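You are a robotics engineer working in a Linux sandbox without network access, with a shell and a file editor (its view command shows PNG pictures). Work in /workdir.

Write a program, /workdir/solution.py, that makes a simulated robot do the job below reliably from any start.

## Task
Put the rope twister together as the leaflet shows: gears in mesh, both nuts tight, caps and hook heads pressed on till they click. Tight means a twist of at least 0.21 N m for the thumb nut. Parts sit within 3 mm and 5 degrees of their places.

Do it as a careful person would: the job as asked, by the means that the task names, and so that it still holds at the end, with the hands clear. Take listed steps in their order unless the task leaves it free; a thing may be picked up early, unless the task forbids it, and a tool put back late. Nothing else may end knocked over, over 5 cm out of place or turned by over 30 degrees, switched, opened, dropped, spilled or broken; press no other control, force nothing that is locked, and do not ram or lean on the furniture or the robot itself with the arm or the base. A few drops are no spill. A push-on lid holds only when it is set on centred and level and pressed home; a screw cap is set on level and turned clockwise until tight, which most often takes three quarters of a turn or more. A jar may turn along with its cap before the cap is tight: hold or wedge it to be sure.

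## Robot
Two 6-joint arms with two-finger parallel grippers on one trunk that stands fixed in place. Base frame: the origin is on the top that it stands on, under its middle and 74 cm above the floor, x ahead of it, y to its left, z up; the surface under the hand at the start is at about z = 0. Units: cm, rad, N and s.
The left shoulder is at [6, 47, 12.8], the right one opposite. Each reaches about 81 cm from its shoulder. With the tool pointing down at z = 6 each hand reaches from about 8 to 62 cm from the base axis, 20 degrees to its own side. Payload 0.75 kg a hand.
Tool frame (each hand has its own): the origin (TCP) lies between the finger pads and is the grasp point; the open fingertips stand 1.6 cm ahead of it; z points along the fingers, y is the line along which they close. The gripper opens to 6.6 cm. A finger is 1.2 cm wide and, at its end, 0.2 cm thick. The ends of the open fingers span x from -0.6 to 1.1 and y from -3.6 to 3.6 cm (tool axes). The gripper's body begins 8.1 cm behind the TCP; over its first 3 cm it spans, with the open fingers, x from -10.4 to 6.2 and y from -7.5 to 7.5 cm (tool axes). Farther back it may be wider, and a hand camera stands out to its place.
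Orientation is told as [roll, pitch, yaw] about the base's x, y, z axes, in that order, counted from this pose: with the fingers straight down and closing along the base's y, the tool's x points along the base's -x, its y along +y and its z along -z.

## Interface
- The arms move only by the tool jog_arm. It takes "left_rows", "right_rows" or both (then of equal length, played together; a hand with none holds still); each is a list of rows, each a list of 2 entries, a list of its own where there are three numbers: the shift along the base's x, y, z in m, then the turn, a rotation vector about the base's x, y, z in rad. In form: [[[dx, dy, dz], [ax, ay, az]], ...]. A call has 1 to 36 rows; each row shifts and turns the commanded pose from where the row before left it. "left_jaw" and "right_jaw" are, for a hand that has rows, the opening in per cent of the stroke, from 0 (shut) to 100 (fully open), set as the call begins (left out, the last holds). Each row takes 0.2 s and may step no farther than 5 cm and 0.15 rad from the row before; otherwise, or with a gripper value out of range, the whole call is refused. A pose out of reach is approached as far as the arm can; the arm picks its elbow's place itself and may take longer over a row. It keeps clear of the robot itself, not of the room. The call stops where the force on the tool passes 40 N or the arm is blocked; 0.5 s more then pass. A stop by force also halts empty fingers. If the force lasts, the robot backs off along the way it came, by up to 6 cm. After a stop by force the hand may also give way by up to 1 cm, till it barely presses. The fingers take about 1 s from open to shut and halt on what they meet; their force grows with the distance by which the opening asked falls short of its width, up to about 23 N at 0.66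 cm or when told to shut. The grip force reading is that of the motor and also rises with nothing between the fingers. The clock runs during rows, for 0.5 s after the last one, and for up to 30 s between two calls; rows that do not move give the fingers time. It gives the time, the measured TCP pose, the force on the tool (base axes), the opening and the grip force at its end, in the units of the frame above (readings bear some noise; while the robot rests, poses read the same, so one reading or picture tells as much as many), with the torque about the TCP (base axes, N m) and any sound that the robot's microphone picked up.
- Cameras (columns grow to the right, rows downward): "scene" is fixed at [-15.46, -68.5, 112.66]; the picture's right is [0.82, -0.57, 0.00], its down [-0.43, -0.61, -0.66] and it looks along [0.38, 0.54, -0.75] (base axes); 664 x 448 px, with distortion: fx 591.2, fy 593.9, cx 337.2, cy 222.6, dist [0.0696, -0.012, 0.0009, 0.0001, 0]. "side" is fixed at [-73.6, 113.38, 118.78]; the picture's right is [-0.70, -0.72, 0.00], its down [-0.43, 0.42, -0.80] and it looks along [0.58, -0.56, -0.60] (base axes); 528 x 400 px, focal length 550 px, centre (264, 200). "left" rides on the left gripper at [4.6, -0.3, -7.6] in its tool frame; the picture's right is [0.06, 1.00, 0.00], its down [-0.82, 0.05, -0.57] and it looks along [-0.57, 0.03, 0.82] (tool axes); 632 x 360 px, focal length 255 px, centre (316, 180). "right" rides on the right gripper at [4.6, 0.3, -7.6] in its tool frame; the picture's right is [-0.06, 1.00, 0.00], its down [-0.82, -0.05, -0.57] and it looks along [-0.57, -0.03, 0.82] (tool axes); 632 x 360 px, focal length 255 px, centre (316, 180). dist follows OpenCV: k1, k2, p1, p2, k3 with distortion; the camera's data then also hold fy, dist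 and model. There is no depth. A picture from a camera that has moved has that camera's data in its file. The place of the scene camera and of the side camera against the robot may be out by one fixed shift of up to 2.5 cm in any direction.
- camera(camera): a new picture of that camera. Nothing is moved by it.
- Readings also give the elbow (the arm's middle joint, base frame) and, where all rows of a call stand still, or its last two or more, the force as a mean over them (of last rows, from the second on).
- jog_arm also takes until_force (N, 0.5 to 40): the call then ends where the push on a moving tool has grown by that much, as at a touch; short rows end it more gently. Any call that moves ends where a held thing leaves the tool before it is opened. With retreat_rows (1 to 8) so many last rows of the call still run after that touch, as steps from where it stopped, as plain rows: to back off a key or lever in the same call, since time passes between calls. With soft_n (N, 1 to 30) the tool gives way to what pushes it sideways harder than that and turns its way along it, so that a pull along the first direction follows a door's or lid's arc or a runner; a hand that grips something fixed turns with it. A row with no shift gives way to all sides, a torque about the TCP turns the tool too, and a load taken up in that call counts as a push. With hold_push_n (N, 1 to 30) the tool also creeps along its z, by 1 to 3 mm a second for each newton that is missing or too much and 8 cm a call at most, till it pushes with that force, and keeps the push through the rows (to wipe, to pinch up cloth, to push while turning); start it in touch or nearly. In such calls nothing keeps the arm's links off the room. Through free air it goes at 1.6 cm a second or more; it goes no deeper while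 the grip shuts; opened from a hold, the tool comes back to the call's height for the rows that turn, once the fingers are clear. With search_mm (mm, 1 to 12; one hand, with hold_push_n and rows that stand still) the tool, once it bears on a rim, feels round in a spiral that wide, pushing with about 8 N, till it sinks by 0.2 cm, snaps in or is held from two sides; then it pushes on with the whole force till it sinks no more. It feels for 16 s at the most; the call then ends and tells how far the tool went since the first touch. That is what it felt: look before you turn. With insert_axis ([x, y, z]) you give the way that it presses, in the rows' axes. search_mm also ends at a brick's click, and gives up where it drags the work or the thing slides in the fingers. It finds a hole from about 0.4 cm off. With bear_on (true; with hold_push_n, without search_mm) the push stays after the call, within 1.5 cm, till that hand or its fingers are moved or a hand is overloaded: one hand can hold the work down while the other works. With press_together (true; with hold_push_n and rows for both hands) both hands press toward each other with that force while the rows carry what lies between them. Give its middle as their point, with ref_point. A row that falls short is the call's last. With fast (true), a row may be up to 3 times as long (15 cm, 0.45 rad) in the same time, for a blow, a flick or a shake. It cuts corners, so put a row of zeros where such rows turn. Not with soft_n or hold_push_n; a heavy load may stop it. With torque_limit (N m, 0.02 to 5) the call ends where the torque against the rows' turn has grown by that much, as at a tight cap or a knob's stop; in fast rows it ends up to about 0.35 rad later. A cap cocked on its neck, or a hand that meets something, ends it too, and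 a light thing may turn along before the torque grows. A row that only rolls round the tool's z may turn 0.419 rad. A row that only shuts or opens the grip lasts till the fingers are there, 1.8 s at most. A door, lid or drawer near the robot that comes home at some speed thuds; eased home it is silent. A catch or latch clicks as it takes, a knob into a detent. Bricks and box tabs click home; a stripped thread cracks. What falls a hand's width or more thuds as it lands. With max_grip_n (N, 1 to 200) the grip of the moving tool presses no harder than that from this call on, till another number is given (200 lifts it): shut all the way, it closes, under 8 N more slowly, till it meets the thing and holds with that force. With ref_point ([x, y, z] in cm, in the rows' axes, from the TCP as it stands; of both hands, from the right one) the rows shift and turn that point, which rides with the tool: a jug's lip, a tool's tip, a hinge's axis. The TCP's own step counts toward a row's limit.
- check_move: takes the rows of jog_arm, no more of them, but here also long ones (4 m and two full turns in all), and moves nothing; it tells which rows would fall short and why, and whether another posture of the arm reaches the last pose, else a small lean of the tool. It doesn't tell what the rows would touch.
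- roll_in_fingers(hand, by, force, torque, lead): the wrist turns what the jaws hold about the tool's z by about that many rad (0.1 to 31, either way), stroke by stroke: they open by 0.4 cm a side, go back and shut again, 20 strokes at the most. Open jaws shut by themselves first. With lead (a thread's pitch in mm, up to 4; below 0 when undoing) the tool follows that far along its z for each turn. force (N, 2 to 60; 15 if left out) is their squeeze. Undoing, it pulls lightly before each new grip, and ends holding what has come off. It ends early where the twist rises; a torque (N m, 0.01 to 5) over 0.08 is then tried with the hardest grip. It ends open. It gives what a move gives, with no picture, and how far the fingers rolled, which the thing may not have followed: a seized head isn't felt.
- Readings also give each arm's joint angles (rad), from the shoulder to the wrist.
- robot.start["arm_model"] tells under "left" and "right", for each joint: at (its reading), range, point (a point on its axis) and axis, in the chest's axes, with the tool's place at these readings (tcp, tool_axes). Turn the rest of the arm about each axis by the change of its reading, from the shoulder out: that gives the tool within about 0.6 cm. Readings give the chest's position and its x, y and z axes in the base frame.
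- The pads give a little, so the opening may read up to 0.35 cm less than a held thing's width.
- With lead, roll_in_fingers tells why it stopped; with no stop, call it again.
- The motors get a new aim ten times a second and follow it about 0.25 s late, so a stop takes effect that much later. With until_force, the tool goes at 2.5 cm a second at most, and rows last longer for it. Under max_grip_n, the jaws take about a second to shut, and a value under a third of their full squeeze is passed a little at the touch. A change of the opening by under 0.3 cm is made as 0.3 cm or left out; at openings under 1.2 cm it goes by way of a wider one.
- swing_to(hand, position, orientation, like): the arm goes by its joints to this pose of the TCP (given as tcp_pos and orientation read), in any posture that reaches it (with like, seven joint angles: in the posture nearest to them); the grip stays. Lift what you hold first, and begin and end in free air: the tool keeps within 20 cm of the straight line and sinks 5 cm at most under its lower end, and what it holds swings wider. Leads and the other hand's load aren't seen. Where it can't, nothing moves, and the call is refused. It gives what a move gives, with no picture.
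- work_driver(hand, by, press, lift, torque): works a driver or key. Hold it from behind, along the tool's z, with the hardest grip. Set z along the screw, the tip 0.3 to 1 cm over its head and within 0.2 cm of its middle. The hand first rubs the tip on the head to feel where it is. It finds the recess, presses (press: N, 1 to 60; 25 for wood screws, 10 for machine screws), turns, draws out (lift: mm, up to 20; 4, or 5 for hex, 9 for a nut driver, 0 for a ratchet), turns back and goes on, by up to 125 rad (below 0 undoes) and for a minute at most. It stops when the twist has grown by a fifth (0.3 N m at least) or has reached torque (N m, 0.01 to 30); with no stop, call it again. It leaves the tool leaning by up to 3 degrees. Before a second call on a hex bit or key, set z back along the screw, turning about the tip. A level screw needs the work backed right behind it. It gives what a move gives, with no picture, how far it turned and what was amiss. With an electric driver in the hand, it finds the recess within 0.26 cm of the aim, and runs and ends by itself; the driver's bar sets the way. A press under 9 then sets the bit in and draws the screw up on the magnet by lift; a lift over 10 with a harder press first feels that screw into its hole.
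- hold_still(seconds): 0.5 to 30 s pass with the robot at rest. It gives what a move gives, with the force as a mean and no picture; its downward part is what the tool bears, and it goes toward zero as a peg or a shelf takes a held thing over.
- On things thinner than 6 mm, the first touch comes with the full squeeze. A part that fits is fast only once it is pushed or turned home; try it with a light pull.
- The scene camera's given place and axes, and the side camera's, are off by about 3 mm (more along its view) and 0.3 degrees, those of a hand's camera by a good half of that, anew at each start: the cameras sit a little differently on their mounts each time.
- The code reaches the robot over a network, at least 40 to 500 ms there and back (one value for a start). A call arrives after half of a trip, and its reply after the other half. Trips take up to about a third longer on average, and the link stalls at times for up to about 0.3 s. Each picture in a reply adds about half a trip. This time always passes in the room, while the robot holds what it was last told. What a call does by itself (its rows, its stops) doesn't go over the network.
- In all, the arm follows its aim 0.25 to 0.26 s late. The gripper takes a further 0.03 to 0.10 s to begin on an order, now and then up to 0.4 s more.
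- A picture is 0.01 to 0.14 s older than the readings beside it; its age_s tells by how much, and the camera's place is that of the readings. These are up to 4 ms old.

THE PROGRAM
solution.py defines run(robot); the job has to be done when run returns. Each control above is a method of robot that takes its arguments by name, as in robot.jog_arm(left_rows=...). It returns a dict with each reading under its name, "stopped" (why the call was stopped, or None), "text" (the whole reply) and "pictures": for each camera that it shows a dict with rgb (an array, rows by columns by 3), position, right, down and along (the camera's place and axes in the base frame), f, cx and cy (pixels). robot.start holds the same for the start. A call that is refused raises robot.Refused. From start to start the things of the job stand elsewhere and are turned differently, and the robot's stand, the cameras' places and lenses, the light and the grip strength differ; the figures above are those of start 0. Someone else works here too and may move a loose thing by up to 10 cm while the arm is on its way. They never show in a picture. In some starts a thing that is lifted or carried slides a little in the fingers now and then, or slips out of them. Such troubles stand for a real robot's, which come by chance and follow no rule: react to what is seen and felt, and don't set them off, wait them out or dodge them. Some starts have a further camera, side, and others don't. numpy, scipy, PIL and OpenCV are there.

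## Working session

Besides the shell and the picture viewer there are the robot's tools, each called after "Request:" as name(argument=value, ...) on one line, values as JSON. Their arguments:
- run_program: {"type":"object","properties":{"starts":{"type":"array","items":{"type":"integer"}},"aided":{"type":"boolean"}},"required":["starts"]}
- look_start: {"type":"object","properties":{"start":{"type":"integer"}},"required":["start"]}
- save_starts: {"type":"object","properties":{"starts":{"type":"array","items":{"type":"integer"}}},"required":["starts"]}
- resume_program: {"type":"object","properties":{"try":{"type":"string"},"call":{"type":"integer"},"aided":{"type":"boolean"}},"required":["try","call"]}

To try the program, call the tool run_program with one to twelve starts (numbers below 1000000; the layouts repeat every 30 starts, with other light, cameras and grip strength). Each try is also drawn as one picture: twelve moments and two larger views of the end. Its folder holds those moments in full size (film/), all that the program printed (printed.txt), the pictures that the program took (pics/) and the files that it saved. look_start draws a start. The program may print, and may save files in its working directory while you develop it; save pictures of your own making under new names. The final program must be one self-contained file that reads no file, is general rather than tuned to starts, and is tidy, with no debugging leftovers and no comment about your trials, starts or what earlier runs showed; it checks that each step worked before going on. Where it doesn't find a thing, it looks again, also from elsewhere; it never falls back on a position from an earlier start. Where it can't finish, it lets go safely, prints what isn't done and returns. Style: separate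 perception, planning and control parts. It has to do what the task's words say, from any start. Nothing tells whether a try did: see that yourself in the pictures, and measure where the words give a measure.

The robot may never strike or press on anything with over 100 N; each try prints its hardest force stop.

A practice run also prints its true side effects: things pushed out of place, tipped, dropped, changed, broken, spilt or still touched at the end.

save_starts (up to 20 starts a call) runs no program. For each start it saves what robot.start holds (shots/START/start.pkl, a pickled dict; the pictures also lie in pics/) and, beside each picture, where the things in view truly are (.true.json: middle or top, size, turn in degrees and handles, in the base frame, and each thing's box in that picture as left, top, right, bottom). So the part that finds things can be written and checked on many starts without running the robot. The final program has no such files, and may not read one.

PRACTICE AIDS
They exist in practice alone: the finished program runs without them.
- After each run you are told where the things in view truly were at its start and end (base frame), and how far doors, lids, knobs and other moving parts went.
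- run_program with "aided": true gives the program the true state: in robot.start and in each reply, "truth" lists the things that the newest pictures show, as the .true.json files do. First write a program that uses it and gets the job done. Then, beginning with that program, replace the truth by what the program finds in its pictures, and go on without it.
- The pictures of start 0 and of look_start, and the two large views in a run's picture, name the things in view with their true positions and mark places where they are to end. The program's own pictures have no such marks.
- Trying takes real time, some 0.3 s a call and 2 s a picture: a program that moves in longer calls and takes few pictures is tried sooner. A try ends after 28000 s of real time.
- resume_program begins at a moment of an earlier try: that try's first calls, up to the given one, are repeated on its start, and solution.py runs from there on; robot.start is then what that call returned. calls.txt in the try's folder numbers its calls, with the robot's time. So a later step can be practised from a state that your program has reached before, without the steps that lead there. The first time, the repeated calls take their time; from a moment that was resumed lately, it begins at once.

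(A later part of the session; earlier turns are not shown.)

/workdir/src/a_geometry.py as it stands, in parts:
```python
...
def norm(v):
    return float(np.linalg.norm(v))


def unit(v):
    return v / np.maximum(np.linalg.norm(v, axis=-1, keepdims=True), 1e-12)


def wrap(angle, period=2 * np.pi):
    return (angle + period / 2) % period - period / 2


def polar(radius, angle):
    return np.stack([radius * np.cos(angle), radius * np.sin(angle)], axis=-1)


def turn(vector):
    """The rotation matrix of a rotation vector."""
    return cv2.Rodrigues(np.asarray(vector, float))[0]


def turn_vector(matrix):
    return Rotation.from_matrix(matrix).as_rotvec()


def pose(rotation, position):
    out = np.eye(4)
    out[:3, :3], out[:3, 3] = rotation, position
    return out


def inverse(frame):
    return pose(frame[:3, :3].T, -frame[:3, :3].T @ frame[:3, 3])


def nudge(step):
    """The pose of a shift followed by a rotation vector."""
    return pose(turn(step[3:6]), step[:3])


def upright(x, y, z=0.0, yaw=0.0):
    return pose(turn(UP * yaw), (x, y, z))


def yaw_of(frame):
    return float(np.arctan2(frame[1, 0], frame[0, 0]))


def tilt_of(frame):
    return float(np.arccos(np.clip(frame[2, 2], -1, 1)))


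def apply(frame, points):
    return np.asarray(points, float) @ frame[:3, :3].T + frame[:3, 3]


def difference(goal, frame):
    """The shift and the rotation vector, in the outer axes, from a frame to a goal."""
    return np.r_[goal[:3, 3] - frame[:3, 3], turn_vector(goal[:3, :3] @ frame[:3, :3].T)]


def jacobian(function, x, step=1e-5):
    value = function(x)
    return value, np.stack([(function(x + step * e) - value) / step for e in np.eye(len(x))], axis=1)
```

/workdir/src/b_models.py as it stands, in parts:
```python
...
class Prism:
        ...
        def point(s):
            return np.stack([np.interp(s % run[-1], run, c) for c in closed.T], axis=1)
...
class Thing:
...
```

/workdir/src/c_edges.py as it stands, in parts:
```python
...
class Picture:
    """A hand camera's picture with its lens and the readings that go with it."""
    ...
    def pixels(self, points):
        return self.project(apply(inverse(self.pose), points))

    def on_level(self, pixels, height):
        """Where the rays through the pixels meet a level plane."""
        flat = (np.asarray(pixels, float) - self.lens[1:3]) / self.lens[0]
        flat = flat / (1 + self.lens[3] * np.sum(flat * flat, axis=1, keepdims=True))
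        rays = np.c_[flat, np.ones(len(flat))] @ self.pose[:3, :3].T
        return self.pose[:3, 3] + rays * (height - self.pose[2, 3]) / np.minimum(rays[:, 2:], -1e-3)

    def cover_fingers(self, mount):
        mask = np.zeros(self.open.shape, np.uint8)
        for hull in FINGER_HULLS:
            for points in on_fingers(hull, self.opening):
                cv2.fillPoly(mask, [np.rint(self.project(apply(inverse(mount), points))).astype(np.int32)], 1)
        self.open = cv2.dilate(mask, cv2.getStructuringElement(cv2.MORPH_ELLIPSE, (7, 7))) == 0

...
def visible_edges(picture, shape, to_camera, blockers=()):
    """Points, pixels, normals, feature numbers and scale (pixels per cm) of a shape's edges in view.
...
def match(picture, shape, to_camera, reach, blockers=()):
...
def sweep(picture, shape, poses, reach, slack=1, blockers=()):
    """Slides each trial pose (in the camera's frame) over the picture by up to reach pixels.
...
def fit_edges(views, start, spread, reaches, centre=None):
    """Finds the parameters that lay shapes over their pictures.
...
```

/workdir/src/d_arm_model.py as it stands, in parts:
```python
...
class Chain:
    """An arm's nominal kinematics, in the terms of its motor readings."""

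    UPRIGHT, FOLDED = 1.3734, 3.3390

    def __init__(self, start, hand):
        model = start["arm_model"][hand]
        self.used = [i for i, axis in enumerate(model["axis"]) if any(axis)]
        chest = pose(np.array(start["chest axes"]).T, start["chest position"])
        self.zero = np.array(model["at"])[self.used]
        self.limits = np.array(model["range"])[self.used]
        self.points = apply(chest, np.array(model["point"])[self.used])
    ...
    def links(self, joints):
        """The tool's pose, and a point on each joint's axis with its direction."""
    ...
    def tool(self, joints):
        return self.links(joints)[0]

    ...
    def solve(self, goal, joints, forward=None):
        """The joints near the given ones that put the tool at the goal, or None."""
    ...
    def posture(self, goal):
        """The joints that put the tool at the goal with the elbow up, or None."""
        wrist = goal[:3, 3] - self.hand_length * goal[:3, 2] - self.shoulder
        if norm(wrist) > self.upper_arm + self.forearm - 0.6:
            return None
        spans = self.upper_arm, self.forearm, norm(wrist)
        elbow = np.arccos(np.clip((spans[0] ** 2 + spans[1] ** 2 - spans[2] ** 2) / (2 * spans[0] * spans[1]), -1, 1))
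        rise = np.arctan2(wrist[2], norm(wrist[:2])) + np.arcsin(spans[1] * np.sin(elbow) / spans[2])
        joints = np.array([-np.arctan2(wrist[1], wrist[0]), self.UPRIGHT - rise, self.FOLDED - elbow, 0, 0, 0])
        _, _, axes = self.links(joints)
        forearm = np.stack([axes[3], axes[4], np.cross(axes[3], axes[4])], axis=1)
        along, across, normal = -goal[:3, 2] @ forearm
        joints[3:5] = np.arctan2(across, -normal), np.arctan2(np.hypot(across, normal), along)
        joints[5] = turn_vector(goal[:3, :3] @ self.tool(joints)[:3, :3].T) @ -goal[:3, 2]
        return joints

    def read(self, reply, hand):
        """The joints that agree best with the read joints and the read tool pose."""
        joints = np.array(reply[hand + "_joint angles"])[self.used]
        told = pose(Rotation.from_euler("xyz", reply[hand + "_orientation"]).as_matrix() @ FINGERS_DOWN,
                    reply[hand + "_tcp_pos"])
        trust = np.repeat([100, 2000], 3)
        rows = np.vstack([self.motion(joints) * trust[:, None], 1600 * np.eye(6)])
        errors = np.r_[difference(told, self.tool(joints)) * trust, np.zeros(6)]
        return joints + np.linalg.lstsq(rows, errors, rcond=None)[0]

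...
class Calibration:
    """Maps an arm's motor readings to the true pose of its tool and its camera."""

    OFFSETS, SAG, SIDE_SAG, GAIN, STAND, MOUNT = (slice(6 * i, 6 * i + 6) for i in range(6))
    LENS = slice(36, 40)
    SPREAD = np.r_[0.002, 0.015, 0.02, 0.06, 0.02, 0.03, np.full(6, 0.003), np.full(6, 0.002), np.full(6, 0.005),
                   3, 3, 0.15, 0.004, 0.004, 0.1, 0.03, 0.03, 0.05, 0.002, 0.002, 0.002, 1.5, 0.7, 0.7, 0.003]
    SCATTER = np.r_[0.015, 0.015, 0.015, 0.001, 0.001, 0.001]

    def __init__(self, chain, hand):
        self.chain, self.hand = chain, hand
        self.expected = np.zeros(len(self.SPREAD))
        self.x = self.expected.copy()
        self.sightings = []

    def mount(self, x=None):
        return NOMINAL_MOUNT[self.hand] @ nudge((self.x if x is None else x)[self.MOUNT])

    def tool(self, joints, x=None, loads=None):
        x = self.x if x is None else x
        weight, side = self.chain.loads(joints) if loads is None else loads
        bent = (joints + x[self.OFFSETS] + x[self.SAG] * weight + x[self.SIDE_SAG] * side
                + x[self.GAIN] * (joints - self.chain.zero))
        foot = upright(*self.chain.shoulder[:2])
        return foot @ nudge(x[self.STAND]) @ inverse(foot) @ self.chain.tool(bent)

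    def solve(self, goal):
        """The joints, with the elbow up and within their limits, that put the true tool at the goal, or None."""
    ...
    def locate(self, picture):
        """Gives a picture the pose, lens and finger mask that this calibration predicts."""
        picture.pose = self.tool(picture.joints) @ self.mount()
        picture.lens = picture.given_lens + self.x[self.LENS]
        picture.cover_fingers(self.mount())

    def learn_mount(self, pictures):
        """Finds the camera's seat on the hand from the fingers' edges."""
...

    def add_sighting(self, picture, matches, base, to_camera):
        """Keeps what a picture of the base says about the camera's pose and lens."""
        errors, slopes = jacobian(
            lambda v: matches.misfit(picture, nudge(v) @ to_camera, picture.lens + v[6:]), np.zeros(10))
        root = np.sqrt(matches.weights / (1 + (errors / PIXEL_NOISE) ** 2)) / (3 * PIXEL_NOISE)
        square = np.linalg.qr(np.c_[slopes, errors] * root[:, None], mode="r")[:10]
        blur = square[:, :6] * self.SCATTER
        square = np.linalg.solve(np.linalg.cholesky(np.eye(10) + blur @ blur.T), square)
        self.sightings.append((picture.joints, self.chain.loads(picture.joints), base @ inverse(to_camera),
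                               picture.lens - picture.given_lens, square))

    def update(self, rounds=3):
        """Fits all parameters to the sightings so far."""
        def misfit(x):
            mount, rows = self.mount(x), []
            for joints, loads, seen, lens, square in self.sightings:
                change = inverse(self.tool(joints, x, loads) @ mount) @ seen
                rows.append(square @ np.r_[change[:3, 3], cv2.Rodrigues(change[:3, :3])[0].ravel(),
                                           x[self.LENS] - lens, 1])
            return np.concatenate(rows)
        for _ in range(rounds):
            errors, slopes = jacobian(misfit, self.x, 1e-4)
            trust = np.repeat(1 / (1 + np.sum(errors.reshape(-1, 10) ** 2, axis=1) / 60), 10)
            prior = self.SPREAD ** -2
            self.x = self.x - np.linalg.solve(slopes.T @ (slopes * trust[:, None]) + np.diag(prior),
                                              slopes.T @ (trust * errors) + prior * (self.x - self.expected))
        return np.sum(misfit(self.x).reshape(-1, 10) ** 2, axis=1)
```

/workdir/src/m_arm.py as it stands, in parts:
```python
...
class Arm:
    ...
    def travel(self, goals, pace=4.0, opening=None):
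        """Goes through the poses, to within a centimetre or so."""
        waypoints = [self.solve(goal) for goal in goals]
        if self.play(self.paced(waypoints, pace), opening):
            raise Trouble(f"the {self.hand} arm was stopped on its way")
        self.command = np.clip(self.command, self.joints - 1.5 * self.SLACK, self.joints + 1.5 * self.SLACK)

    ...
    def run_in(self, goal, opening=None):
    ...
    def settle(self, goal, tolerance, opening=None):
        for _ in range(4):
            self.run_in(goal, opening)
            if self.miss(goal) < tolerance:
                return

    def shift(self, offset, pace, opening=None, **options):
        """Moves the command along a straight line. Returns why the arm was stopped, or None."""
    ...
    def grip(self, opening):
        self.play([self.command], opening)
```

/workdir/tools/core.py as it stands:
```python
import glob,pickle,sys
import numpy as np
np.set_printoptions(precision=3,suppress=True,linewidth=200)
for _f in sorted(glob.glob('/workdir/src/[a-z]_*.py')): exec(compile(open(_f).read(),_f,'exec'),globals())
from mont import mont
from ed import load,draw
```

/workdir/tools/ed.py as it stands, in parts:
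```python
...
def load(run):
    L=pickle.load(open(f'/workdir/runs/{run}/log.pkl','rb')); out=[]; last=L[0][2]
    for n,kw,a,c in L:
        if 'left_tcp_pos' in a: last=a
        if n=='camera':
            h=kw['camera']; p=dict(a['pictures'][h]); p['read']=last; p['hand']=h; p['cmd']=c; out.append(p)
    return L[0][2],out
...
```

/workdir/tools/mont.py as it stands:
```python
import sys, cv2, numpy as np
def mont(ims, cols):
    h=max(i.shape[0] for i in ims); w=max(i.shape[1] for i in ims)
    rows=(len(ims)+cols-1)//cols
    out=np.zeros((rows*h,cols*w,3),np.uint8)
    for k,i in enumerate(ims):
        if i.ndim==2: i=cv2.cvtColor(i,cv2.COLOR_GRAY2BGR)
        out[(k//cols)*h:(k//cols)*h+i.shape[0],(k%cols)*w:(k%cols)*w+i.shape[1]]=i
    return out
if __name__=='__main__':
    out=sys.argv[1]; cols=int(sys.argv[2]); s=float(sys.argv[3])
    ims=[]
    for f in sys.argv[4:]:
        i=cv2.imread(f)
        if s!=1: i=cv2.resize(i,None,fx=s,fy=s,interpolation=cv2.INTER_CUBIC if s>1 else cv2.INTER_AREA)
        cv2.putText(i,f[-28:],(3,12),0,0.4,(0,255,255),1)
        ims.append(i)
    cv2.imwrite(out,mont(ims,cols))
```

```bash
cd /workdir && python - <<'E'
p='/workdir/src/d_arm_model.py'; s=open(p).read()
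a=s.index("        joints = np.array([-np.arctan2(wrist[1]"); b=s.index("    def read(self")
s=s[:a]+'''        heading = np.sign(self.axes[0, 2]) * np.arctan2(wrist[1], wrist[0])
        joints = np.array([heading, self.UPRIGHT - rise, self.FOLDED - elbow, 0, 0, 0])
        straight, _, axes = self.links(joints)
        bend = np.cross(axes[4], straight[:3, 2])
        along, down, aside = np.array([straight[:3, 2], bend, np.cross(axes[3], bend)]) @ goal[:3, 2]
        joints[3:5] = np.arctan2(aside, down), np.arctan2(np.hypot(aside, down), along)
        unrolled, _, axes = self.links(joints)
        joints[5] = turn_vector(goal[:3, :3] @ unrolled[:3, :3].T) @ axes[5]
        return joints

'''+s[b:]
s=s.replace("1.3734, 3.3390","1.375, 3.337")
open(p,'w').write(s)
E
cd tools && python - <<'E'
from core import *
s=pickle.load(open('../shots/0/start.pkl','rb'))
for h in('left','right'):
    c=Chain(s,h)
    rng=np.random.default_rng(0)
    for k in range(4):
        q=c.zero+rng.uniform(-1,1,6)*[.5,.3,.3,.6,.3,1.5]+[0,0,.4,0,0,0]; print(q,c.posture(c.tool(q)))
E
```

```text
[ 0.719 -0.203  1.548 -0.579  1.98   1.82 ] [ 0.719 -0.203  1.548 -0.58   1.981  1.819]
[ 0.688  0.073  1.85   0.523  1.982 -0.91 ] [ 0.688  0.073  1.85   0.524  1.982 -0.91 ]
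[ 0.939 -0.345  1.961 -0.388  2.01   0.706] [ 0.939 -0.345  1.961 -0.389  2.01   0.705]
[ 0.381 -0.111  1.541 -0.45   1.895  1.023] [ 0.381 -0.111  1.541 -0.451  1.895  1.023]
[ 1.105  0.571  0.585 -0.58   2.175  2.204] [ 1.105  0.571  0.584 -0.581  2.177  2.203]
[ 1.075  0.846  0.886  0.522  2.177 -0.526] [ 1.075  0.846  0.886  0.523  2.177 -0.525]
[ 1.326  0.429  0.998 -0.389  2.205  1.09 ] [ 1.326  0.429  0.997 -0.39   2.206  1.09 ]
[ 0.768  0.662  0.577 -0.451  2.09   1.407] [ 0.768  0.662  0.577 -0.452  2.091  1.407]
```

```bash
cd /workdir && python - <<'E'
p='/workdir/src/d_arm_model.py'; s=open(p).read()
a=s.index("    def add_sighting(")
s=s[:a]+'''    def add_sighting(self, picture, matches, base, to_camera):
        """Learns from what a picture of the base says about the camera's pose and lens."""
        errors, slopes = jacobian(
            lambda v: matches.misfit(picture, nudge(v) @ to_camera, picture.lens + v[6:]), np.zeros(10))
        root = np.sqrt(matches.weights / (1 + (errors / PIXEL_NOISE) ** 2)) / (3 * PIXEL_NOISE)
        square = np.linalg.qr(np.c_[slopes, errors] * root[:, None], mode="r")[:10]
        blur = square[:, :6] * self.SCATTER
        square = np.linalg.solve(np.linalg.cholesky(np.eye(10) + blur @ blur.T), square)
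        self.sightings.append((picture.joints, self.chain.loads(picture.joints), base @ inverse(to_camera),
                               picture.lens - picture.given_lens, square))
        self.count += 1
        for _ in range(2):
            information = self.refit()
        if self.count >= self.BATCH:
            self.expected, self.information, self.sightings = self.x.copy(), information, []

    def refit(self):
        """One step of the fit to the open sightings; the older ones are summed up in the expectation."""
        def misfit(x):
            mount, rows = self.mount(x), []
            for joints, loads, seen, lens, square in self.sightings:
                change = inverse(self.tool(joints, x, loads) @ mount) @ seen
                rows.append(square @ np.r_[change[:3, 3], cv2.Rodrigues(change[:3, :3])[0].ravel(),
                                           x[self.LENS] - lens, 1])
            return np.concatenate(rows)
        errors, slopes = jacobian(misfit, self.x, 1e-4)
        trust = np.repeat(1 / (1 + np.sum(errors.reshape(-1, 10) ** 2, axis=1) / 60), 10)
        information = slopes.T @ (slopes * trust[:, None]) + self.information
        self.x = self.x - np.linalg.solve(
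            information, slopes.T @ (trust * errors) + self.information @ (self.x - self.expected))
        return information
'''
s=s.replace('''        self.sightings = []

    def mount''','''        self.information = np.diag(self.SPREAD ** -2)
        self.sightings, self.count = [], 0

    def mount''')
s=s.replace('''0.001, 0.001, 0.001]
''','''0.001, 0.001, 0.001]
    BATCH = 7
''')
open(p,'w').write(s)
E
cat > src/e_bench.py <<'E'


# ======================================================================================
# Perception: the base and the parts
# ======================================================================================

class Bench:
    """What is known of the table: the base, the loose parts and those that are fitted."""

    def __init__(self):
        self.base = None
        self.loose, self.fitted = [], []

    def blockers(self, picture, apart=None, base=True):
        to_camera = inverse(picture.pose)
        found = [(thing.kind.shape, to_camera @ thing.pose) for thing in self.fitted if thing is not apart]
        return found + [(BASE, to_camera @ self.base)] * base

    def find_base(self, calibration, picture):
        """Searches a picture from straight above for the base."""
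        middle = picture.on_level([picture.lens[1:3] - (0, 50)], BASE_TOP)[0]
        trials = [inverse(picture.pose) @ upright(*middle, yaw) @ upright(-2, 0)
                  for yaw in np.radians(np.arange(0, 360, 5))]
        fits = []
        for _, rough in sweep(picture, BASE, trials, 120, 4)[:6]:
            trials = [rough @ upright(0, 0, z, yaw) for z in (-1.5, 0, 1.5) for yaw in (-0.04, 0, 0.04)]
            fits.append(fit_base(picture, sweep(picture, BASE, trials, 8, 2)[0][1], 1.5, ()))
        fit, to_camera = max(fits, key=lambda found: found[0].support)
        if fit.support < 0.6:
            return False
        seen = picture.pose @ to_camera
        self.base = upright(*seen[:2, 3], BASE_TOP, yaw_of(seen))
        calibration.add_sighting(picture, fit.matches[0], self.base, to_camera)
        return True

    def sight_base(self, calibration, picture, held=()):
        """Corrects a picture's pose, and the calibration, by the base if the picture shows it."""
        to_camera = inverse(picture.pose) @ self.base
        blockers = self.blockers(picture, base=False) + list(held)
        if calibration.count < 4:
            trials = [to_camera @ upright(0, 0, z, yaw) for z in (-1, 0, 1) for yaw in np.linspace(-0.06, 0.06, 5)]
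            found, doubt = sweep(picture, BASE, trials, 40, 2, blockers), 1.0
        else:
            found, doubt = sweep(picture, BASE, [to_camera], 6, 1, blockers), 0.15
        if not found:
            return False
        fit, to_camera = fit_base(picture, found[0][1], doubt, blockers)
        if fit.support < 0.55 or fit.amount < 40:
            return False
        calibration.add_sighting(picture, fit.matches[0], self.base, to_camera)
        calibration.locate(picture)
        return True


def fit_base(picture, to_camera, doubt, blockers):
    reaches = (8, 6, 4, 3, 2, 1.5) if doubt > 0.5 else (3, 2, 1.5, 1.5)
    fit = fit_edges([(picture, BASE, lambda x: nudge(x) @ to_camera, blockers)], np.zeros(6),
                    np.repeat([doubt, doubt / 20], 3), reaches)
    return fit, nudge(fit.x) @ to_camera


def yaw_trials(kind):
    if not kind.period:
        return [0.0]
    return np.arange(0, kind.period, 0.2 / kind.shape.radius)


def fit_pose(kind, pictures, guess, spread, reaches, blockers=lambda picture: ()):
    """Refines a part's pose; the spread is that of its shift and turn in its own axes."""
    views = [(p, kind.shape, lambda x, near=inverse(p.pose) @ guess: near @ nudge(x), blockers(p)) for p in pictures]
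    fit = fit_edges(views, np.zeros(6), spread, reaches)
    return fit, guess @ nudge(fit.x)


def search_standing(kind, picture, guess, reach, yaws, blockers=lambda picture: ()):
    """The best fit of a part that stands at the guess's height, up to reach cm from it, or None."""
    scale = picture.lens[0] / norm(picture.pose[:3, 3] - guess[:3, 3])
    trials = [inverse(picture.pose) @ guess @ upright(0, 0, 0, yaw) for yaw in yaws]
    found = sweep(picture, kind.shape, trials, int(reach * scale) + 1, 1 + (reach * scale > 25), blockers(picture))
    fits = []
    for _, to_camera in found[:3]:
        seen = picture.pose @ to_camera
        foot = picture.on_level(picture.pixels([seen[:3, 3]]), guess[2, 3])[0]
        fits.append(fit_pose(kind, [picture], upright(*foot, yaw_of(seen)), (0.5, 0.5, 0.12, 0.004, 0.004, 0.15),
                             (4, 3, 2, 1.5, 1.5), blockers))
    return max(fits, key=lambda found: found[0].support, default=None)
E
cat > src/h_plan.py <<'E'


# ======================================================================================
# Planning
# ======================================================================================

GRIP_CENTRE = np.array([0.3, 0.0, 1.63])


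def bearing(origin, point):
    return float(np.arctan2(point[1] - origin[1], point[0] - origin[0]))


def hand_pose(position, heading, lean=0.0, spin=0.0, aside=0.0):
    """The fingers point down, lean out along the heading and aside of it, and are spun about their axis."""
    return pose(turn(UP * heading) @ turn([aside, -lean, 0]) @ turn(UP * spin) @ FINGERS_DOWN, position)


def viewpoint(arm, target, distance, lean, spin, aside=0.0):
    """The tool's pose from which the camera has the target in the free upper part of its picture."""
    mount = arm.calibration.mount()
    rotation = hand_pose(np.zeros(3), bearing(arm.chain.shoulder, target), lean, spin, aside)[:3, :3]
    return pose(rotation, target - rotation @ apply(mount, distance * unit(np.array([0, -0.2, 1]))))


def raised(frame, height):
    return upright(0, 0, height) @ frame


def grip_pose(kind, spin, lean=0.0):
    """The tool's pose in the frame of the part that it grips."""
    rotation = hand_pose(np.zeros(3), spin, lean)[:3, :3]
    return pose(rotation, kind.grip + UP * 0.5 * abs(np.sin(lean)) - rotation @ GRIP_CENTRE)


def meshing_yaw(kind, place, centre_gear, wanted):
    """The yaw nearest to the wanted one at which a gear at that place meshes with the centre gear."""
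    towards = bearing(centre_gear.pose[:3, 3], place)
    ratio = kind.period / centre_gear.kind.period
    yaw = towards + np.pi + kind.period / 2 - ratio * (yaw_of(centre_gear.pose) - towards)
    return wanted + wrap(yaw - wanted, kind.period)
E
cat > tools/harness.py <<'E'
import core, pickle, io, os, time, traceback, re, glob, json
from core import *
class Logged:
    def __init__(s,robot,first=0):
        s.r=robot; s.start=robot.start; s.Refused=robot.Refused; s.n=first; s.f=open('log.txt','w',buffering=1); s.truth=robot.start.get('truth'); s.t0=time.time(); s.pics=[]
    def say(s,*a): print(*a,file=s.f)
    def __getattr__(s,name):
        fn=getattr(s.r,name)
        def call(**kw):
            s.n+=1
            try: a=fn(**kw)
            except s.Refused as e: s.say('#',s.n,name,'REFUSED',e); raise
            if a.get('truth'): s.truth=a['truth']
            s.last=a
            if name=='camera': return a
            h=kw.get('hand') or ('left' if 'left_rows' in kw else 'right' if 'right_rows' in kw else 'left')
            o={k:(round(v,2) if isinstance(v,float) else v) for k,v in kw.items() if not k.endswith('rows') and k!='hand'}
            extra=' | '.join(l for l in a['text'].split('\n') if l.strip() and not re.match(r'(left_|right_|t:|chest)',l) and 'joints allow' not in l)
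            if name=='check_move': s.say('#',s.n,'check',extra[:300]); return a
            rows=kw.get(h+'_rows',[])
            s.say('#',s.n,'t%.0f'%a['t'],name[:4],h[0],len(rows),np.round(100*np.sum([r[0] for r in rows],0),2) if rows else '',o or '','->',a[h+'_tcp_pos'],'F',a[h+'_force'],'op',a[h+'_opening'],a['stopped'] or '',extra[:400])
            return a
        return call
NAMED={k.name:k for k in KINDS}
def dump(obj,path,R):
    class P(pickle.Pickler):
        def persistent_id(s,o):
            if o is R: return 'robot'
            if isinstance(o,Kind): return o.name
    P(open(path,'wb')).dump(obj)
def undump(path,R=None):
    class U(pickle.Unpickler):
        def persistent_load(s,p): return R if p=='robot' else NAMED[p]
    return U(open(path,'rb')).load()
def checkpoint(obj,R,tag=''):
    os.makedirs('ck',exist_ok=True); dump(obj,'ck/%d.pkl'%R.n,R); R.say('== checkpoint',R.n,tag,'real %.0f cpu %.0f'%(time.time()-R.t0,time.process_time()))
def record_pictures(R):
    look=Arm.look; loc=Calibration.locate
    def look2(s):
        p=look(s); p.n=R.n; p.hand=s.hand; R.pics.append(dict(n=R.n,hand=s.hand,opening=p.opening,joints=p.joints,pose=p.pose,lens=p.lens,mount=s.calibration.mount())); p.rec=R.pics[-1]; return p
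    def loc2(s,p):
        loc(s,p)
        if hasattr(p,'rec'): p.rec.update(pose=p.pose,lens=p.lens,mount=s.mount())
    Arm.look=look2; Calibration.locate=loc2
def guarded(fn,robot,first=0):
    cv2.setNumThreads(1)
    R=Logged(robot,first); record_pictures(R)
    try: fn(R)
    except Exception: R.say(traceback.format_exc()); print(traceback.format_exc()[-300:])
    finally: pickle.dump(R.pics,open('pics.pkl','wb')); R.say('real %.0f cpu %.0f'%(time.time()-R.t0,time.process_time()))
def recorded(run):
    out={}
    for r in pickle.load(open(f'/workdir/runs/{run}/pics.pkl','rb')): out[r['n']]=r
    return out
def picture(run,r):
    if isinstance(r,int): r=recorded(run)[r]
    f='/workdir/runs/%s/pics/%03d_%s.png'%(run,r['n'],r['hand'])
    p=Picture(dict(rgb=cv2.imread(f)[...,::-1].copy(),f=255.,cx=316,cy=180,right=[1,0,0],down=[0,1,0],along=[0,0,1],position=[0,0,0]),r['opening'])
    p.pose,p.lens,p.joints,p.n,p.hand,p.mount=r['pose'],r['lens'],r['joints'],r['n'],r['hand'],r['mount']; p.cover_fingers(r['mount']); return p
def dots(im,p,S,T,col=(255,0,0),blockers=(),s=1):
    for u in visible_edges(p,S,inverse(p.pose)@T,blockers)[1]: cv2.circle(im,tuple(np.rint(((u+.5)*s-.5)*16).astype(int)),10,col,-1,cv2.LINE_AA,4)
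def snap(p,items,name,s=2):
    im=cv2.resize(np.ascontiguousarray(p.rgb[...,::-1]),None,fx=s,fy=s,interpolation=cv2.INTER_CUBIC)
    for (S,T),c in zip(items,[(255,0,0),(0,0,255),(0,255,0),(255,0,255)]*9): dots(im,p,S,T,c,s=s)
    cv2.imwrite(name,im)
E
sed -i '1i import os; os.environ["OPENBLAS_NUM_THREADS"]="1"' tools/core.py
cat > solution.py <<'E'
import sys; sys.path.insert(0,'/workdir/tools')
from harness import *
def main(R):
    L,Q=Arm(R,'left'),Arm(R,'right'); B=Bench()
    def fingers(A):
        ps=[A.look()]
        for o in (3.0,1.2):
            A.grip(o); ps.append(A.look())
        R.say('mount',A.calibration.learn_mount(ps),A.calibration.x[30:36]); A.grip(6.6)
    def view(A,*a):
        g=viewpoint(A,*a)
        if A.calibration.solve(g) is None: R.say('unreachable',a,g[:3,3]); return
        A.travel([g]); p=A.look(); before=p.pose
        ok=B.sight_base(A.calibration,p); e=difference(p.pose,before); R.say('view',a[1:],ok,e[:3]*10,e[3:]*1e3,A.joints); return p
    Q.travel([hand_pose([30,-36,26],0.4)])
    L.travel([hand_pose([24,24,22],-0.9)]); fingers(L)
    L.travel([viewpoint(L,np.array([33,13,0]),32,0.6,2.6)]); p=L.look(); R.say('base',B.find_base(L.calibration,p),B.base[:3,3],yaw_of(B.base))
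    c=apply(B.base,[2,0,0])
    for a in [(25,.45,2.2,0),(22,.1,1.5,.2),(21,0,.7,-.25),(25,-.2,0,0),(21,.3,-.3,.3),(22,0,-1.3,0),(24,.4,-2.0,-.2),(19,0,-.6,0),(19,0,.6,0)]: view(L,c,*a)
    for t,d,l,s in [((42,38,0),32,.5,-2.6),((22,40,0),32,.1,-2.6),((10,26,0),32,.1,-2.6),((14,8,0),32,.5,-2.6),((44,18,0),32,.6,-2.6)]: view(L,np.array(t),d,l,s)
    L.travel([hand_pose([26,44,26],-0.1)])
    Q.travel([hand_pose([24,-12,22],1.0)]); fingers(Q)
    for a in [(32,.3,0,0),(26,.5,.4,.2),(26,.6,-.9,-.2),(28,.8,1.6,0),(27,.9,-2.2,0),(22,.7,0,0),(36,.1,-.3,0)]: view(Q,c,*a)
    for t,d,l,s in [((16,-10,0),32,.5,2.6),((32,-12,0),32,.6,2.6),((46,-4,0),32,.7,2.6),((50,-17,0),32,.6,2.6)]: view(Q,np.array(t),d,l,s)
    Q.travel([hand_pose([30,-36,26],0.4)])
    checkpoint((L,Q,B),R)
def run(robot): guarded(main,robot)
E
```

```text
(no output)
```

Request:
run_program(starts=[0], aided=true)

```text
start 0: the program ran to its end; ended at 120 s after 67 calls; force stops 0; side effects: none; picture: runs/008_start0/film.png
truly, at the start (base frame, cm): centre gear middle [43.3, 28.7, 1.7], turned -22.0 degrees; crank gear middle [15.3, -5.4, 3.2], turned 108.0 degrees; horseshoe plate middle [41.5, 44.6, 0.5], turned 70.0 degrees; small gear middle [14.5, 14.4, 2.0], turned -165.0 degrees; small gear middle [50.2, -22.9, 2.0], turned 91.0 degrees; small gear middle [47.1, -14.8, 2.0], turned -169.0 degrees; plate spacer middle [14.9, 22.3, 0.7], turned 126.0 degrees; plate spacer middle [22.6, 12.3, 0.7], turned -148.0 degrees; hook head middle [27.5, 36.1, 2.1], turned 37.0 degrees; hook head middle [28.6, -4.0, 2.1], turned 110.0 degrees; hook head middle [25.3, 30.3, 2.1], turned -17.0 degrees; thumb nut middle [21.5, 6.9, 0.9], turned -101.0 degrees; axle cap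 middle [16.9, -16.6, 0.8], turned 61.0 degrees; thumb nut middle [39.8, -10.7, 0.9], turned 122.0 degrees; axle cap middle [42.1, -18.8, 0.8], turned -101.0 degrees; rope twister leaflet middle [61.5, 10.7, 13.3], turned -90.0 degrees
truly, at the end (base frame, cm): centre gear middle [43.3, 28.7, 1.7], turned -22.0 degrees; crank gear middle [15.3, -5.4, 3.2], turned 108.0 degrees; horseshoe plate middle [41.5, 44.6, 0.5], turned 70.0 degrees; small gear middle [14.5, 14.4, 2.0], turned -165.0 degrees; small gear middle [50.2, -22.9, 2.0], turned 91.0 degrees; small gear middle [47.1, -14.8, 2.0], turned -169.0 degrees; plate spacer middle [14.9, 22.3, 0.7], turned 126.0 degrees; plate spacer middle [22.6, 12.3, 0.7], turned -148.0 degrees; hook head middle [27.5, 36.1, 2.1], turned 37.0 degrees; hook head middle [28.6, -4.0, 2.1], turned 110.0 degrees; hook head middle [25.3, 30.3, 2.1], turned -17.0 degrees; thumb nut middle [21.5, 6.9, 0.9], turned -101.0 degrees; axle cap middle [16.9, -16.6, 0.8], turned 61.0 degrees; thumb nut middle [39.8, -10.7, 0.9], turned 122.0 degrees; axle cap middle [42.1, -18.8, 0.8], turned -101.0 degrees; guide bridge middle [31.5, -30.8, 1.1], turned -90.0 degrees
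```

```bash
cd /workdir && grep -v '^#' runs/008_start0/log.txt | cut -c1-200; grep '^#' runs/008_start0/log.txt | head -8 | cut -c1-250; python tools/mont.py tmp/m.png 4 0.75 $(ls runs/008_start0/pics/*.png | tail -n +5 | awk 'NR==4||NR==5||NR==7||NR==9||(NR>=14&&NR<=18)||NR==22||NR==25||NR>=28')
```

```text
mount True [ 0.119 -0.002  0.105  0.    -0.001  0.001]
base True [33.507 14.593  1.6  ] -1.536749042503902
view (25, 0.45, 2.2, 0) True [0.968 0.588 0.642] [-5.103 -0.419  1.321] [ 0.97  -0.091  1.927  0.012  0.857  2.285]
view (22, 0.1, 1.5, 0.2) True [-0.628  0.323 -2.429] [ 1.897 -1.791 -2.589] [ 1.105  0.244  1.581 -0.171  1.265  1.763]
view (21, 0, 0.7, -0.25) True [ 0.378 -0.201  1.757] [-1.367  2.697  1.127] [0.737 0.259 1.545 0.304 1.41  0.48 ]
view (25, -0.2, 0, 0) True [ 0.327 -0.042 -0.093] [-0.669 -0.068 -1.084] [ 0.865  0.38   1.22   0.049  1.764 -0.029]
view (21, 0.3, -0.3, 0.3) True [-0.004  0.316 -1.399] [5.059 1.993 0.735] [ 1.091  0.022  2.019 -0.368  0.939  0.098]
view (22, 0, -1.3, 0) True [ 0.065 -0.435  0.373] [1.462 1.08  1.507] [ 0.77   0.283  1.469  0.049  1.405 -1.419]
view (24, 0.4, -2.0, -0.2) True [-0.418 -0.15  -0.145] [-0.137  0.483 -0.668] [ 0.523  0.092  1.824  0.447  1.016 -2.551]
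view (19, 0, -0.6, 0) True [-0.038 -0.017  0.269] [ 0.335 -0.078 -0.119] [ 0.827  0.247  1.605  0.028  1.297 -0.678]
view (19, 0, 0.6, 0) True [ 0.045 -0.023  0.05 ] [0.215 0.148 0.279] [0.907 0.271 1.571 0.029 1.328 0.604]
view (32, 0.5, -2.6) True [0.123 0.111 0.124] [ 0.091 -0.127  0.225] [ 0.013 -0.289  1.977  0.2    1.018 -2.897]
view (32, 0.1, -2.6) True [-0.215 -0.42   0.119] [ 1.309 -0.619 -0.407] [ 0.12  -0.418  1.99   0.084  1.487 -2.899]
view (32, 0.1, -2.6) False [0. 0. 0.] [0. 0. 0.] [ 1.096 -0.39   1.968  0.085  1.479 -2.889]
view (32, 0.5, -2.6) True [-0.036 -0.085  0.168] [0.083 0.642 0.668] [ 1.114 -0.322  1.976  0.208  1.012 -2.929]
view (32, 0.6, -2.6) True [-0.103  0.162 -0.014] [ 0.168 -0.624  0.768] [ 0.454 -0.136  1.871  0.23   0.846 -2.902]
mount True [-0.016  0.114 -0.04  -0.001 -0.    -0.002]
view (32, 0.3, 0, 0) True [-7.492 -2.11  -2.731] [ 26.066 -14.488  53.199] [1.145 0.328 1.259 0.01  1.27  0.001]
view (26, 0.5, 0.4, 0.2) True [ 0.147 -0.724  0.844] [ 0.794 -3.664 -2.818] [ 0.933  0.368  1.489  0.379  0.887 -0.745]
view (26, 0.6, -0.9, -0.2) True [ 0.581 -0.07  -0.038] [ 1.626 -0.512 -0.492] [ 1.381  0.401  1.514 -0.538  0.792  1.501]
view (28, 0.8, 1.6, 0) True [0.222 0.401 0.108] [-1.805  1.984  0.001] [ 0.956  0.265  1.753  0.329  0.436 -1.999]
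view (27, 0.9, -2.2, 0) True [-0.387 -0.04  -0.506] [0.592 1.289 0.154] [ 1.236  0.257  1.713 -0.293  0.362  2.587]
view (22, 0.7, 0, 0) True [-0.081 -0.082 -0.516] [-1.57  -0.205  0.289] [1.125 0.372 1.681 0.01  0.451 0.035]
unreachable (array([33.576, 12.594,  1.6  ]), 36, 0.1, -0.3, 0) [25.423  3.393 25.763]
view (32, 0.5, 2.6) False [0. 0. 0.] [0. 0. 0.] [ 1.096 -0.283  1.955  0.1    1.042 -2.775]
view (32, 0.6, 2.6) True [ 0.668 -0.435  1.259] [ 2.743 -1.105 -1.753] [ 0.752 -0.278  2.016  0.127  0.859 -2.79 ]
view (32, 0.7, 2.6) True [ 0.203 -0.178  0.53 ] [ 0.691 -0.007 -0.959] [ 0.694  0.083  1.689  0.105  0.716 -2.737]
view (32, 0.6, 2.6) False [0. 0. 0.] [0. 0. 0.] [ 0.469  0.041  1.703  0.087  0.855 -2.717]
== checkpoint 67  real 70 cpu 7
real 70 cpu 7
# 1 t3 jog_ r 11 [ -5.12 -31.32   2.54]  -> [30.19, -35.98, 26.57] F [4.9, 2.5, 3.8] op 6.59  
# 2 t6 jog_ l 10 [-9.69 -4.78 -7.45]  -> [24.19, 23.87, 21.89] F [5.2, -5.9, 4.8] op 6.59  
# 4 t7 jog_ l 1 [0. 0. 0.] {'left_jaw': 45.45} -> [24.1, 23.97, 21.75] F [5.2, -4.9, 3.0] op 3.0  
# 6 t8 jog_ l 1 [0. 0. 0.] {'left_jaw': 18.18} -> [24.05, 23.89, 21.74] F [4.6, -7.1, 3.7] op 1.2  
# 8 t10 jog_ l 1 [0. 0. 0.] {'left_jaw': 100.0} -> [24.03, 23.91, 21.73] F [4.1, -5.1, 0.9] op 6.57  
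# 9 t16 jog_ l 24 [ 2.21 -8.56  0.15]  -> [26.2, 15.36, 21.58] F [3.7, -7.5, 2.5] op 6.57  
# 11 t20 jog_ l 6 [ 3.13 -2.58 -4.73]  -> [28.93, 13.25, 17.34] F [-5.5, 5.8, -2.0] op 6.57  
# 13 t23 jog_ l 9 [-0.92 -3.32 -4.18]  -> [28.27, 9.91, 13.27] F [-3.5, 8.4, -2.1] op 6.57  
```

View /workdir/tmp/m.png

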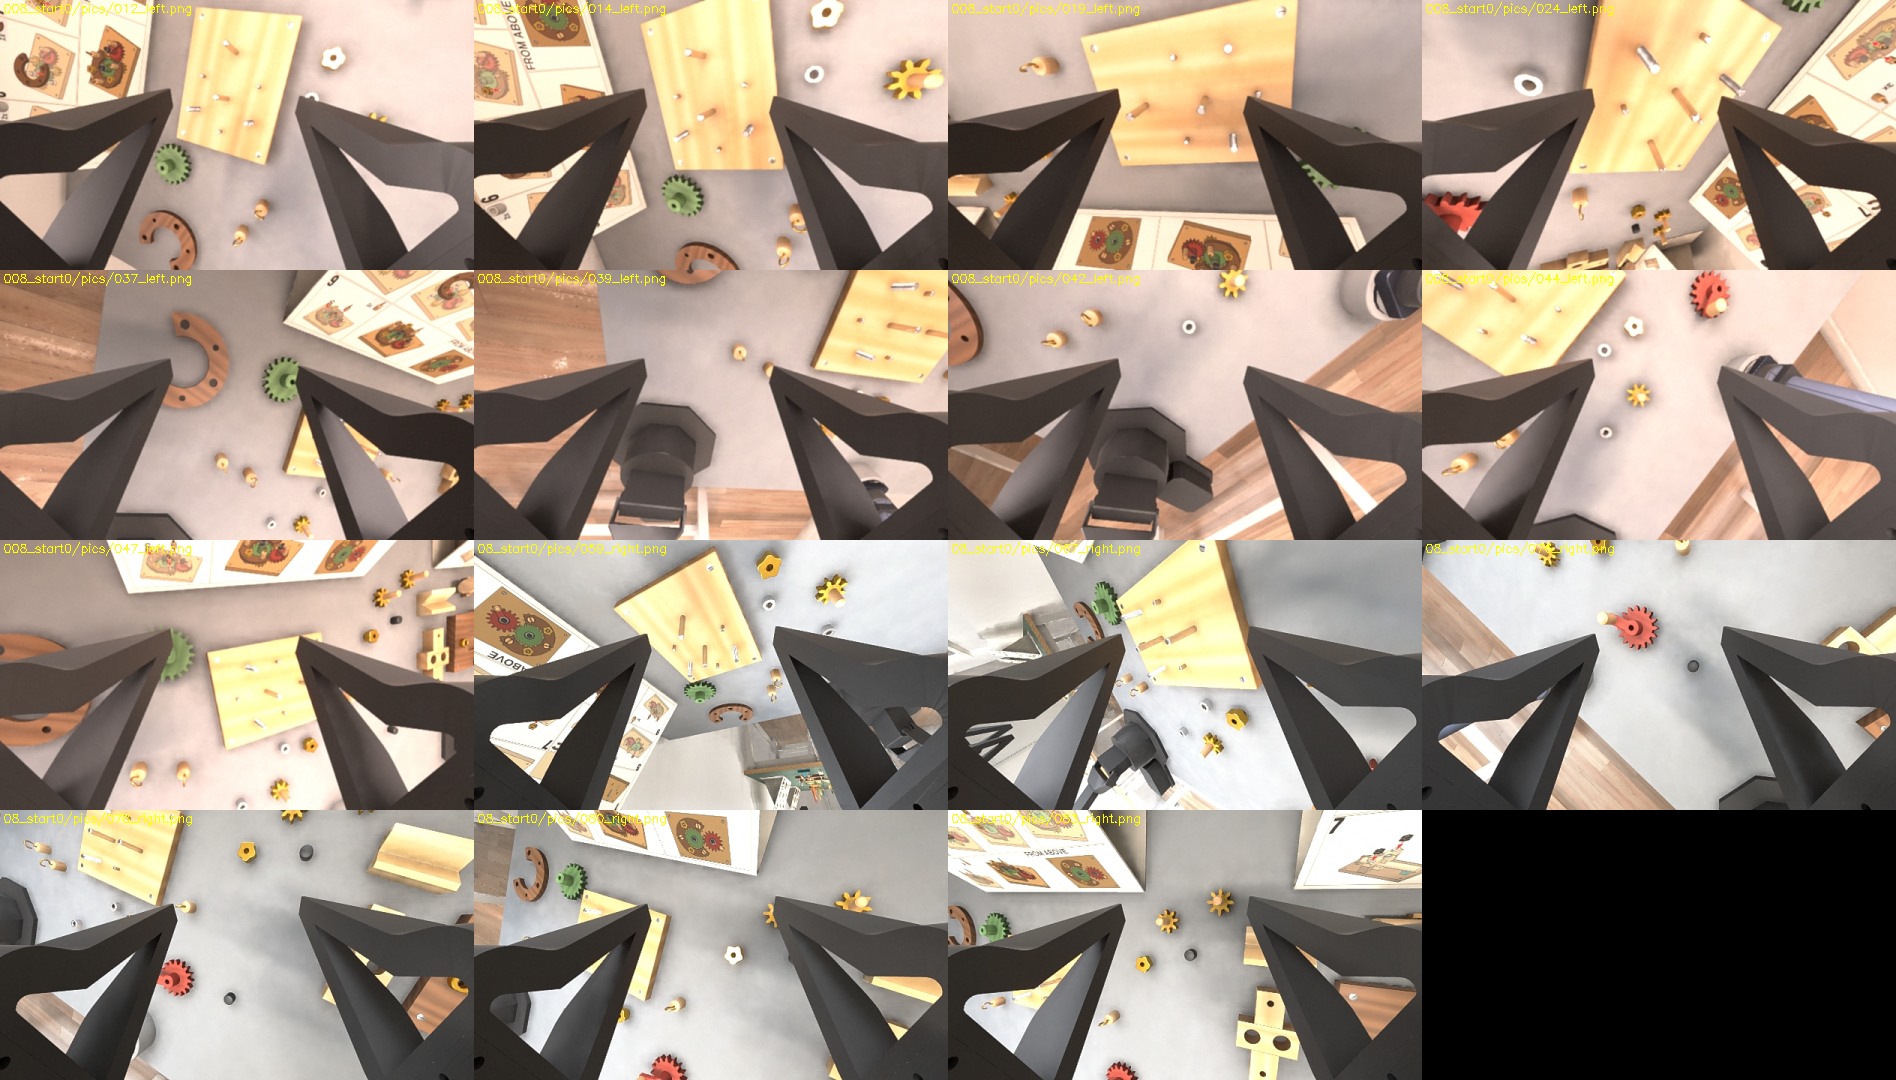

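```bash
cd /workdir
python - <<'E'
p='/workdir/tools/harness.py'; s=open(p).read()
s=s.replace("""    for r in pickle.load(open(f'/workdir/runs/{run}/pics.pkl','rb')): out[r['n']]=r
""","""    L=pickle.load(open(f'/workdir/runs/{run}/pics.pkl','rb'))
    F=sorted([f for f in glob.glob(f'/workdir/runs/{run}/pics/*.png') if 'left' in f or 'right' in f],key=lambda f:int(f.split('/')[-1].split('_')[0]))
    for r,f in zip(L,F[len(F)-len(L):]): r['file']=f; out[r['n']]=r
""").replace("""    f='/workdir/runs/%s/pics/%03d_%s.png'%(run,r['n'],r['hand'])
""","""    f=r['file']
""")
open(p,'w').write(s)
E
cat > tools/exp.py <<'E'
from harness import *
TRUE={'centre gear':'centre gear','small gear':'small gear','crank gear':'crank gear','spacer':'plate spacer','horseshoe plate':'horseshoe plate','thumb nut':'thumb nut','axle cap':'axle cap','hook head':'hook head'}
def fmt(T): return '[%.2f %.2f %.2f] yaw %.1f tilt %.1f'%(*T[:3,3],np.degrees(yaw_of(T)),np.degrees(tilt_of(T)))
class X:
    def __init__(s,R,L,Q,B): s.R,s.L,s.Q,s.B=R,L,Q,B; s.held=None
    def up(s,A,z=11):
        T=A.tool
        if T[2,3]<z-1: A.shift(UP*(z-T[2,3]+1),2.5)
    def pick(s,A,kind,xy,spins=None,lean=0,dx=0):
        R,B=s.R,s.B; s.up(A); head=bearing(A.chain.shoulder,xy)
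        A.travel([hand_pose([*(np.array(xy)-polar(2,head)),11],head,lean)],opening=6.6); p=A.look(); B.sight_base(A.calibration,p)
        f,T=search_standing(kind,p,upright(*xy),3,yaw_trials(kind)); R.say('found',kind.name,fmt(T),'%.2f'%f.support)
        if spins is None: spin=head-yaw_of(T)
        else: spin=min(spins,key=lambda a:abs(wrap(yaw_of(T)+a-head)))
        G=grip_pose(kind,spin,lean)@upright(dx,0)
        A.travel([raised(T@G,5.5)],opening=kind.width+1.8); A.run_in(raised(T@G,3.5)); p1=A.look(); B.sight_base(A.calibration,p1)
        f,T=search_standing(kind,p1,T,.6,[0]); R.say('near',fmt(T),'%.2f'%f.support)
        A.settle(T@G,0.1); R.say('miss',difference(T@G,A.tool)); p2=A.look()
        f,T2=fit_pose(kind,[p1,p2],T,(.3,.3,.2,.003,.003,.1),(3,2,1.5,1.5)); R.say('both',fmt(T2),'%.2f'%f.support); snap(p2,[(kind.shape,T2)],'s%d.png'%R.n)
        t0=A.tool; A.grip(0); s.inhand=inverse(A.tool)@T2; R.say('moved by grip',difference(A.tool,t0)); s.held=Thing(kind,T2); s.G=G
        s.up(A,12); s.check(A,A.look(),(.2,.2,.12,.02,.02,.06))
    def check(s,A,p,spread=(.1,.1,.05,.015,.015,.04)):
        k=s.held.kind; T0=A.tool@s.inhand
        f,T=fit_pose(k,[p],T0,spread,(8,5,3,2,1.5,1.5)); s.inhand=inverse(A.tool)@T
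        s.R.say('in hand',difference(T,T0),'%.2f'%f.support,'tool frame',s.inhand[:3,3],'tilt',turn_vector(s.inhand[:3,:3]@turn(UP*-yaw_of(s.inhand@pose(FINGERS_DOWN,0*UP))*-1)@FINGERS_DOWN)); snap(p,[(k.shape,T),(BASE,s.B.base)],'s%d.png'%s.R.n)
    def hover(s,A,target,top,tol=.04):
        R,B=s.R,s.B; k=s.held.kind
        def goal(h): return raised(target,top+h)@inverse(s.inhand)
        A.travel([raised(goal(0),max(12-goal(0)[2,3],3.5))]); A.run_in(goal(1.6))
        for i in range(5):
            p=A.look(); b=p.pose; ok=B.sight_base(A.calibration,p,[(k.shape,inverse(A.calibration.mount())@s.inhand)]); R.say('sight',ok,difference(p.pose,b)*[10,10,10,1e3,1e3,1e3])
            if i==0: s.check(A,p)
            e=difference(A.tool@s.inhand,raised(target,top+.5)); R.say('err mm',e*[10,10,10,1e3,1e3,1e3])
            if i and norm(e[:2])<tol: break
            A.run_in(goal(.5))
        return goal
    def err(s,A,target): e=difference(A.tool@s.inhand,target); s.R.say('   at mm',e*[10,10,10,1e3,1e3,1e3]); return e
    def release(s,A,target):
        k=s.held.kind; A.grip(k.width+.7); A.shift(UP*7,1.5); p=A.look(); s.B.sight_base(A.calibration,p,[(k.shape,inverse(p.pose)@target)])
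        f,T=fit_pose(k,[p],target,(.1,.1,.3,.02,.02,.1),(5,3,2,1.5,1.5)); s.R.say('placed',fmt(inverse(s.B.base)@T),'%.2f'%f.support); snap(p,[(k.shape,T),(BASE,s.B.base)],'s%d.png'%s.R.n)
        s.B.fitted.append(Thing(k,upright(*target[:3,3],yaw_of(T)))); s.held=None
def resume(run,n,fn):
    def go(robot):
        def main(R):
            o=undump(f'/workdir/runs/{run}/ck/{n}.pkl',R); x=o if isinstance(o,X) else X(R,*o); fn(x)
        guarded(main,robot,n)
    return go
E
cat > solution.py <<'E'
import sys; sys.path.insert(0,'/workdir/tools')
from exp import *
def main(x):
    L,B,R=x.L,x.B,x.R
    x.pick(L,CENTRE_GEAR,(43.3,28.7))
    T=B.base@upright(0,0,0,0.7)@upright(0,0,0,-yaw_of(x.G@pose(FINGERS_DOWN,0*UP)))
    x.hover(L,T,4.4); checkpoint(x,R)
    for i in range(5): L.shift(-UP*1.0,0.3); x.err(L,T)
    x.release(L,T); checkpoint(x,R)
run=resume('008_start0',67,main)
E
```

```text
(no output)
```

Request:
resume_program(try="008_start0", call=67, aided=true)

```text
start 0: the program ran to its end; ended at 163 s after 30 calls; force stops 0; side effects: none; picture: runs/009_start0/film.png
truly, at the start (base frame, cm): centre gear middle [43.3, 28.7, 1.7], turned -22.0 degrees; crank gear middle [15.3, -5.4, 3.2], turned 108.0 degrees; horseshoe plate middle [41.5, 44.6, 0.5], turned 70.0 degrees; small gear middle [14.5, 14.4, 2.0], turned -165.0 degrees; small gear middle [50.2, -22.9, 2.0], turned 91.0 degrees; small gear middle [47.1, -14.8, 2.0], turned -169.0 degrees; plate spacer middle [14.9, 22.3, 0.7], turned 126.0 degrees; plate spacer middle [22.6, 12.3, 0.7], turned -148.0 degrees; hook head middle [27.5, 36.1, 2.1], turned 37.0 degrees; hook head middle [28.6, -4.0, 2.1], turned 110.0 degrees; hook head middle [25.3, 30.3, 2.1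], turned -17.0 degrees; thumb nut middle [21.5, 6.9, 0.9], turned -101.0 degrees; axle cap middle [16.9, -16.6, 0.8], turned 61.0 degrees; thumb nut middle [39.8, -10.7, 0.9], turned 122.0 degrees; axle cap middle [42.1, -18.8, 0.8], turned -101.0 degrees; rope twister leaflet middle [61.5, 10.7, 13.3], turned -90.0 degrees
truly, at the end (base frame, cm): centre gear middle [34.5, 14.7, 3.5], turned -44.0 degrees; crank gear middle [15.3, -5.4, 3.2], turned 108.0 degrees; horseshoe plate middle [41.5, 44.6, 0.5], turned 70.0 degrees; small gear middle [14.5, 14.4, 2.0], turned -165.0 degrees; small gear middle [50.2, -22.9, 2.0], turned 91.0 degrees; small gear middle [47.1, -14.8, 2.0], turned -169.0 degrees; plate spacer middle [14.9, 22.3, 0.7], turned 126.0 degrees; plate spacer middle [22.6, 12.3, 0.7], turned -148.0 degrees; hook head middle [27.5, 36.1, 2.1], turned 37.0 degrees; hook head middle [28.6, -4.0, 2.1], turned 110.0 degrees; hook head middle [25.3, 30.3, 2.1], turned -17.0 degrees; thumb nut middle [21.5, 6.9, 0.9], turned -101.0 degrees; axle cap middle [16.9, -16.6, 0.8], turned 61.0 degrees; thumb nut middle [39.8, -10.7, 0.9], turned 122.0 degrees; axle cap middle [42.1, -18.8, 0.8], turned -101.0 degrees; guide bridge middle [31.5, -30.8, 1.1], turned -90.0 degrees
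```

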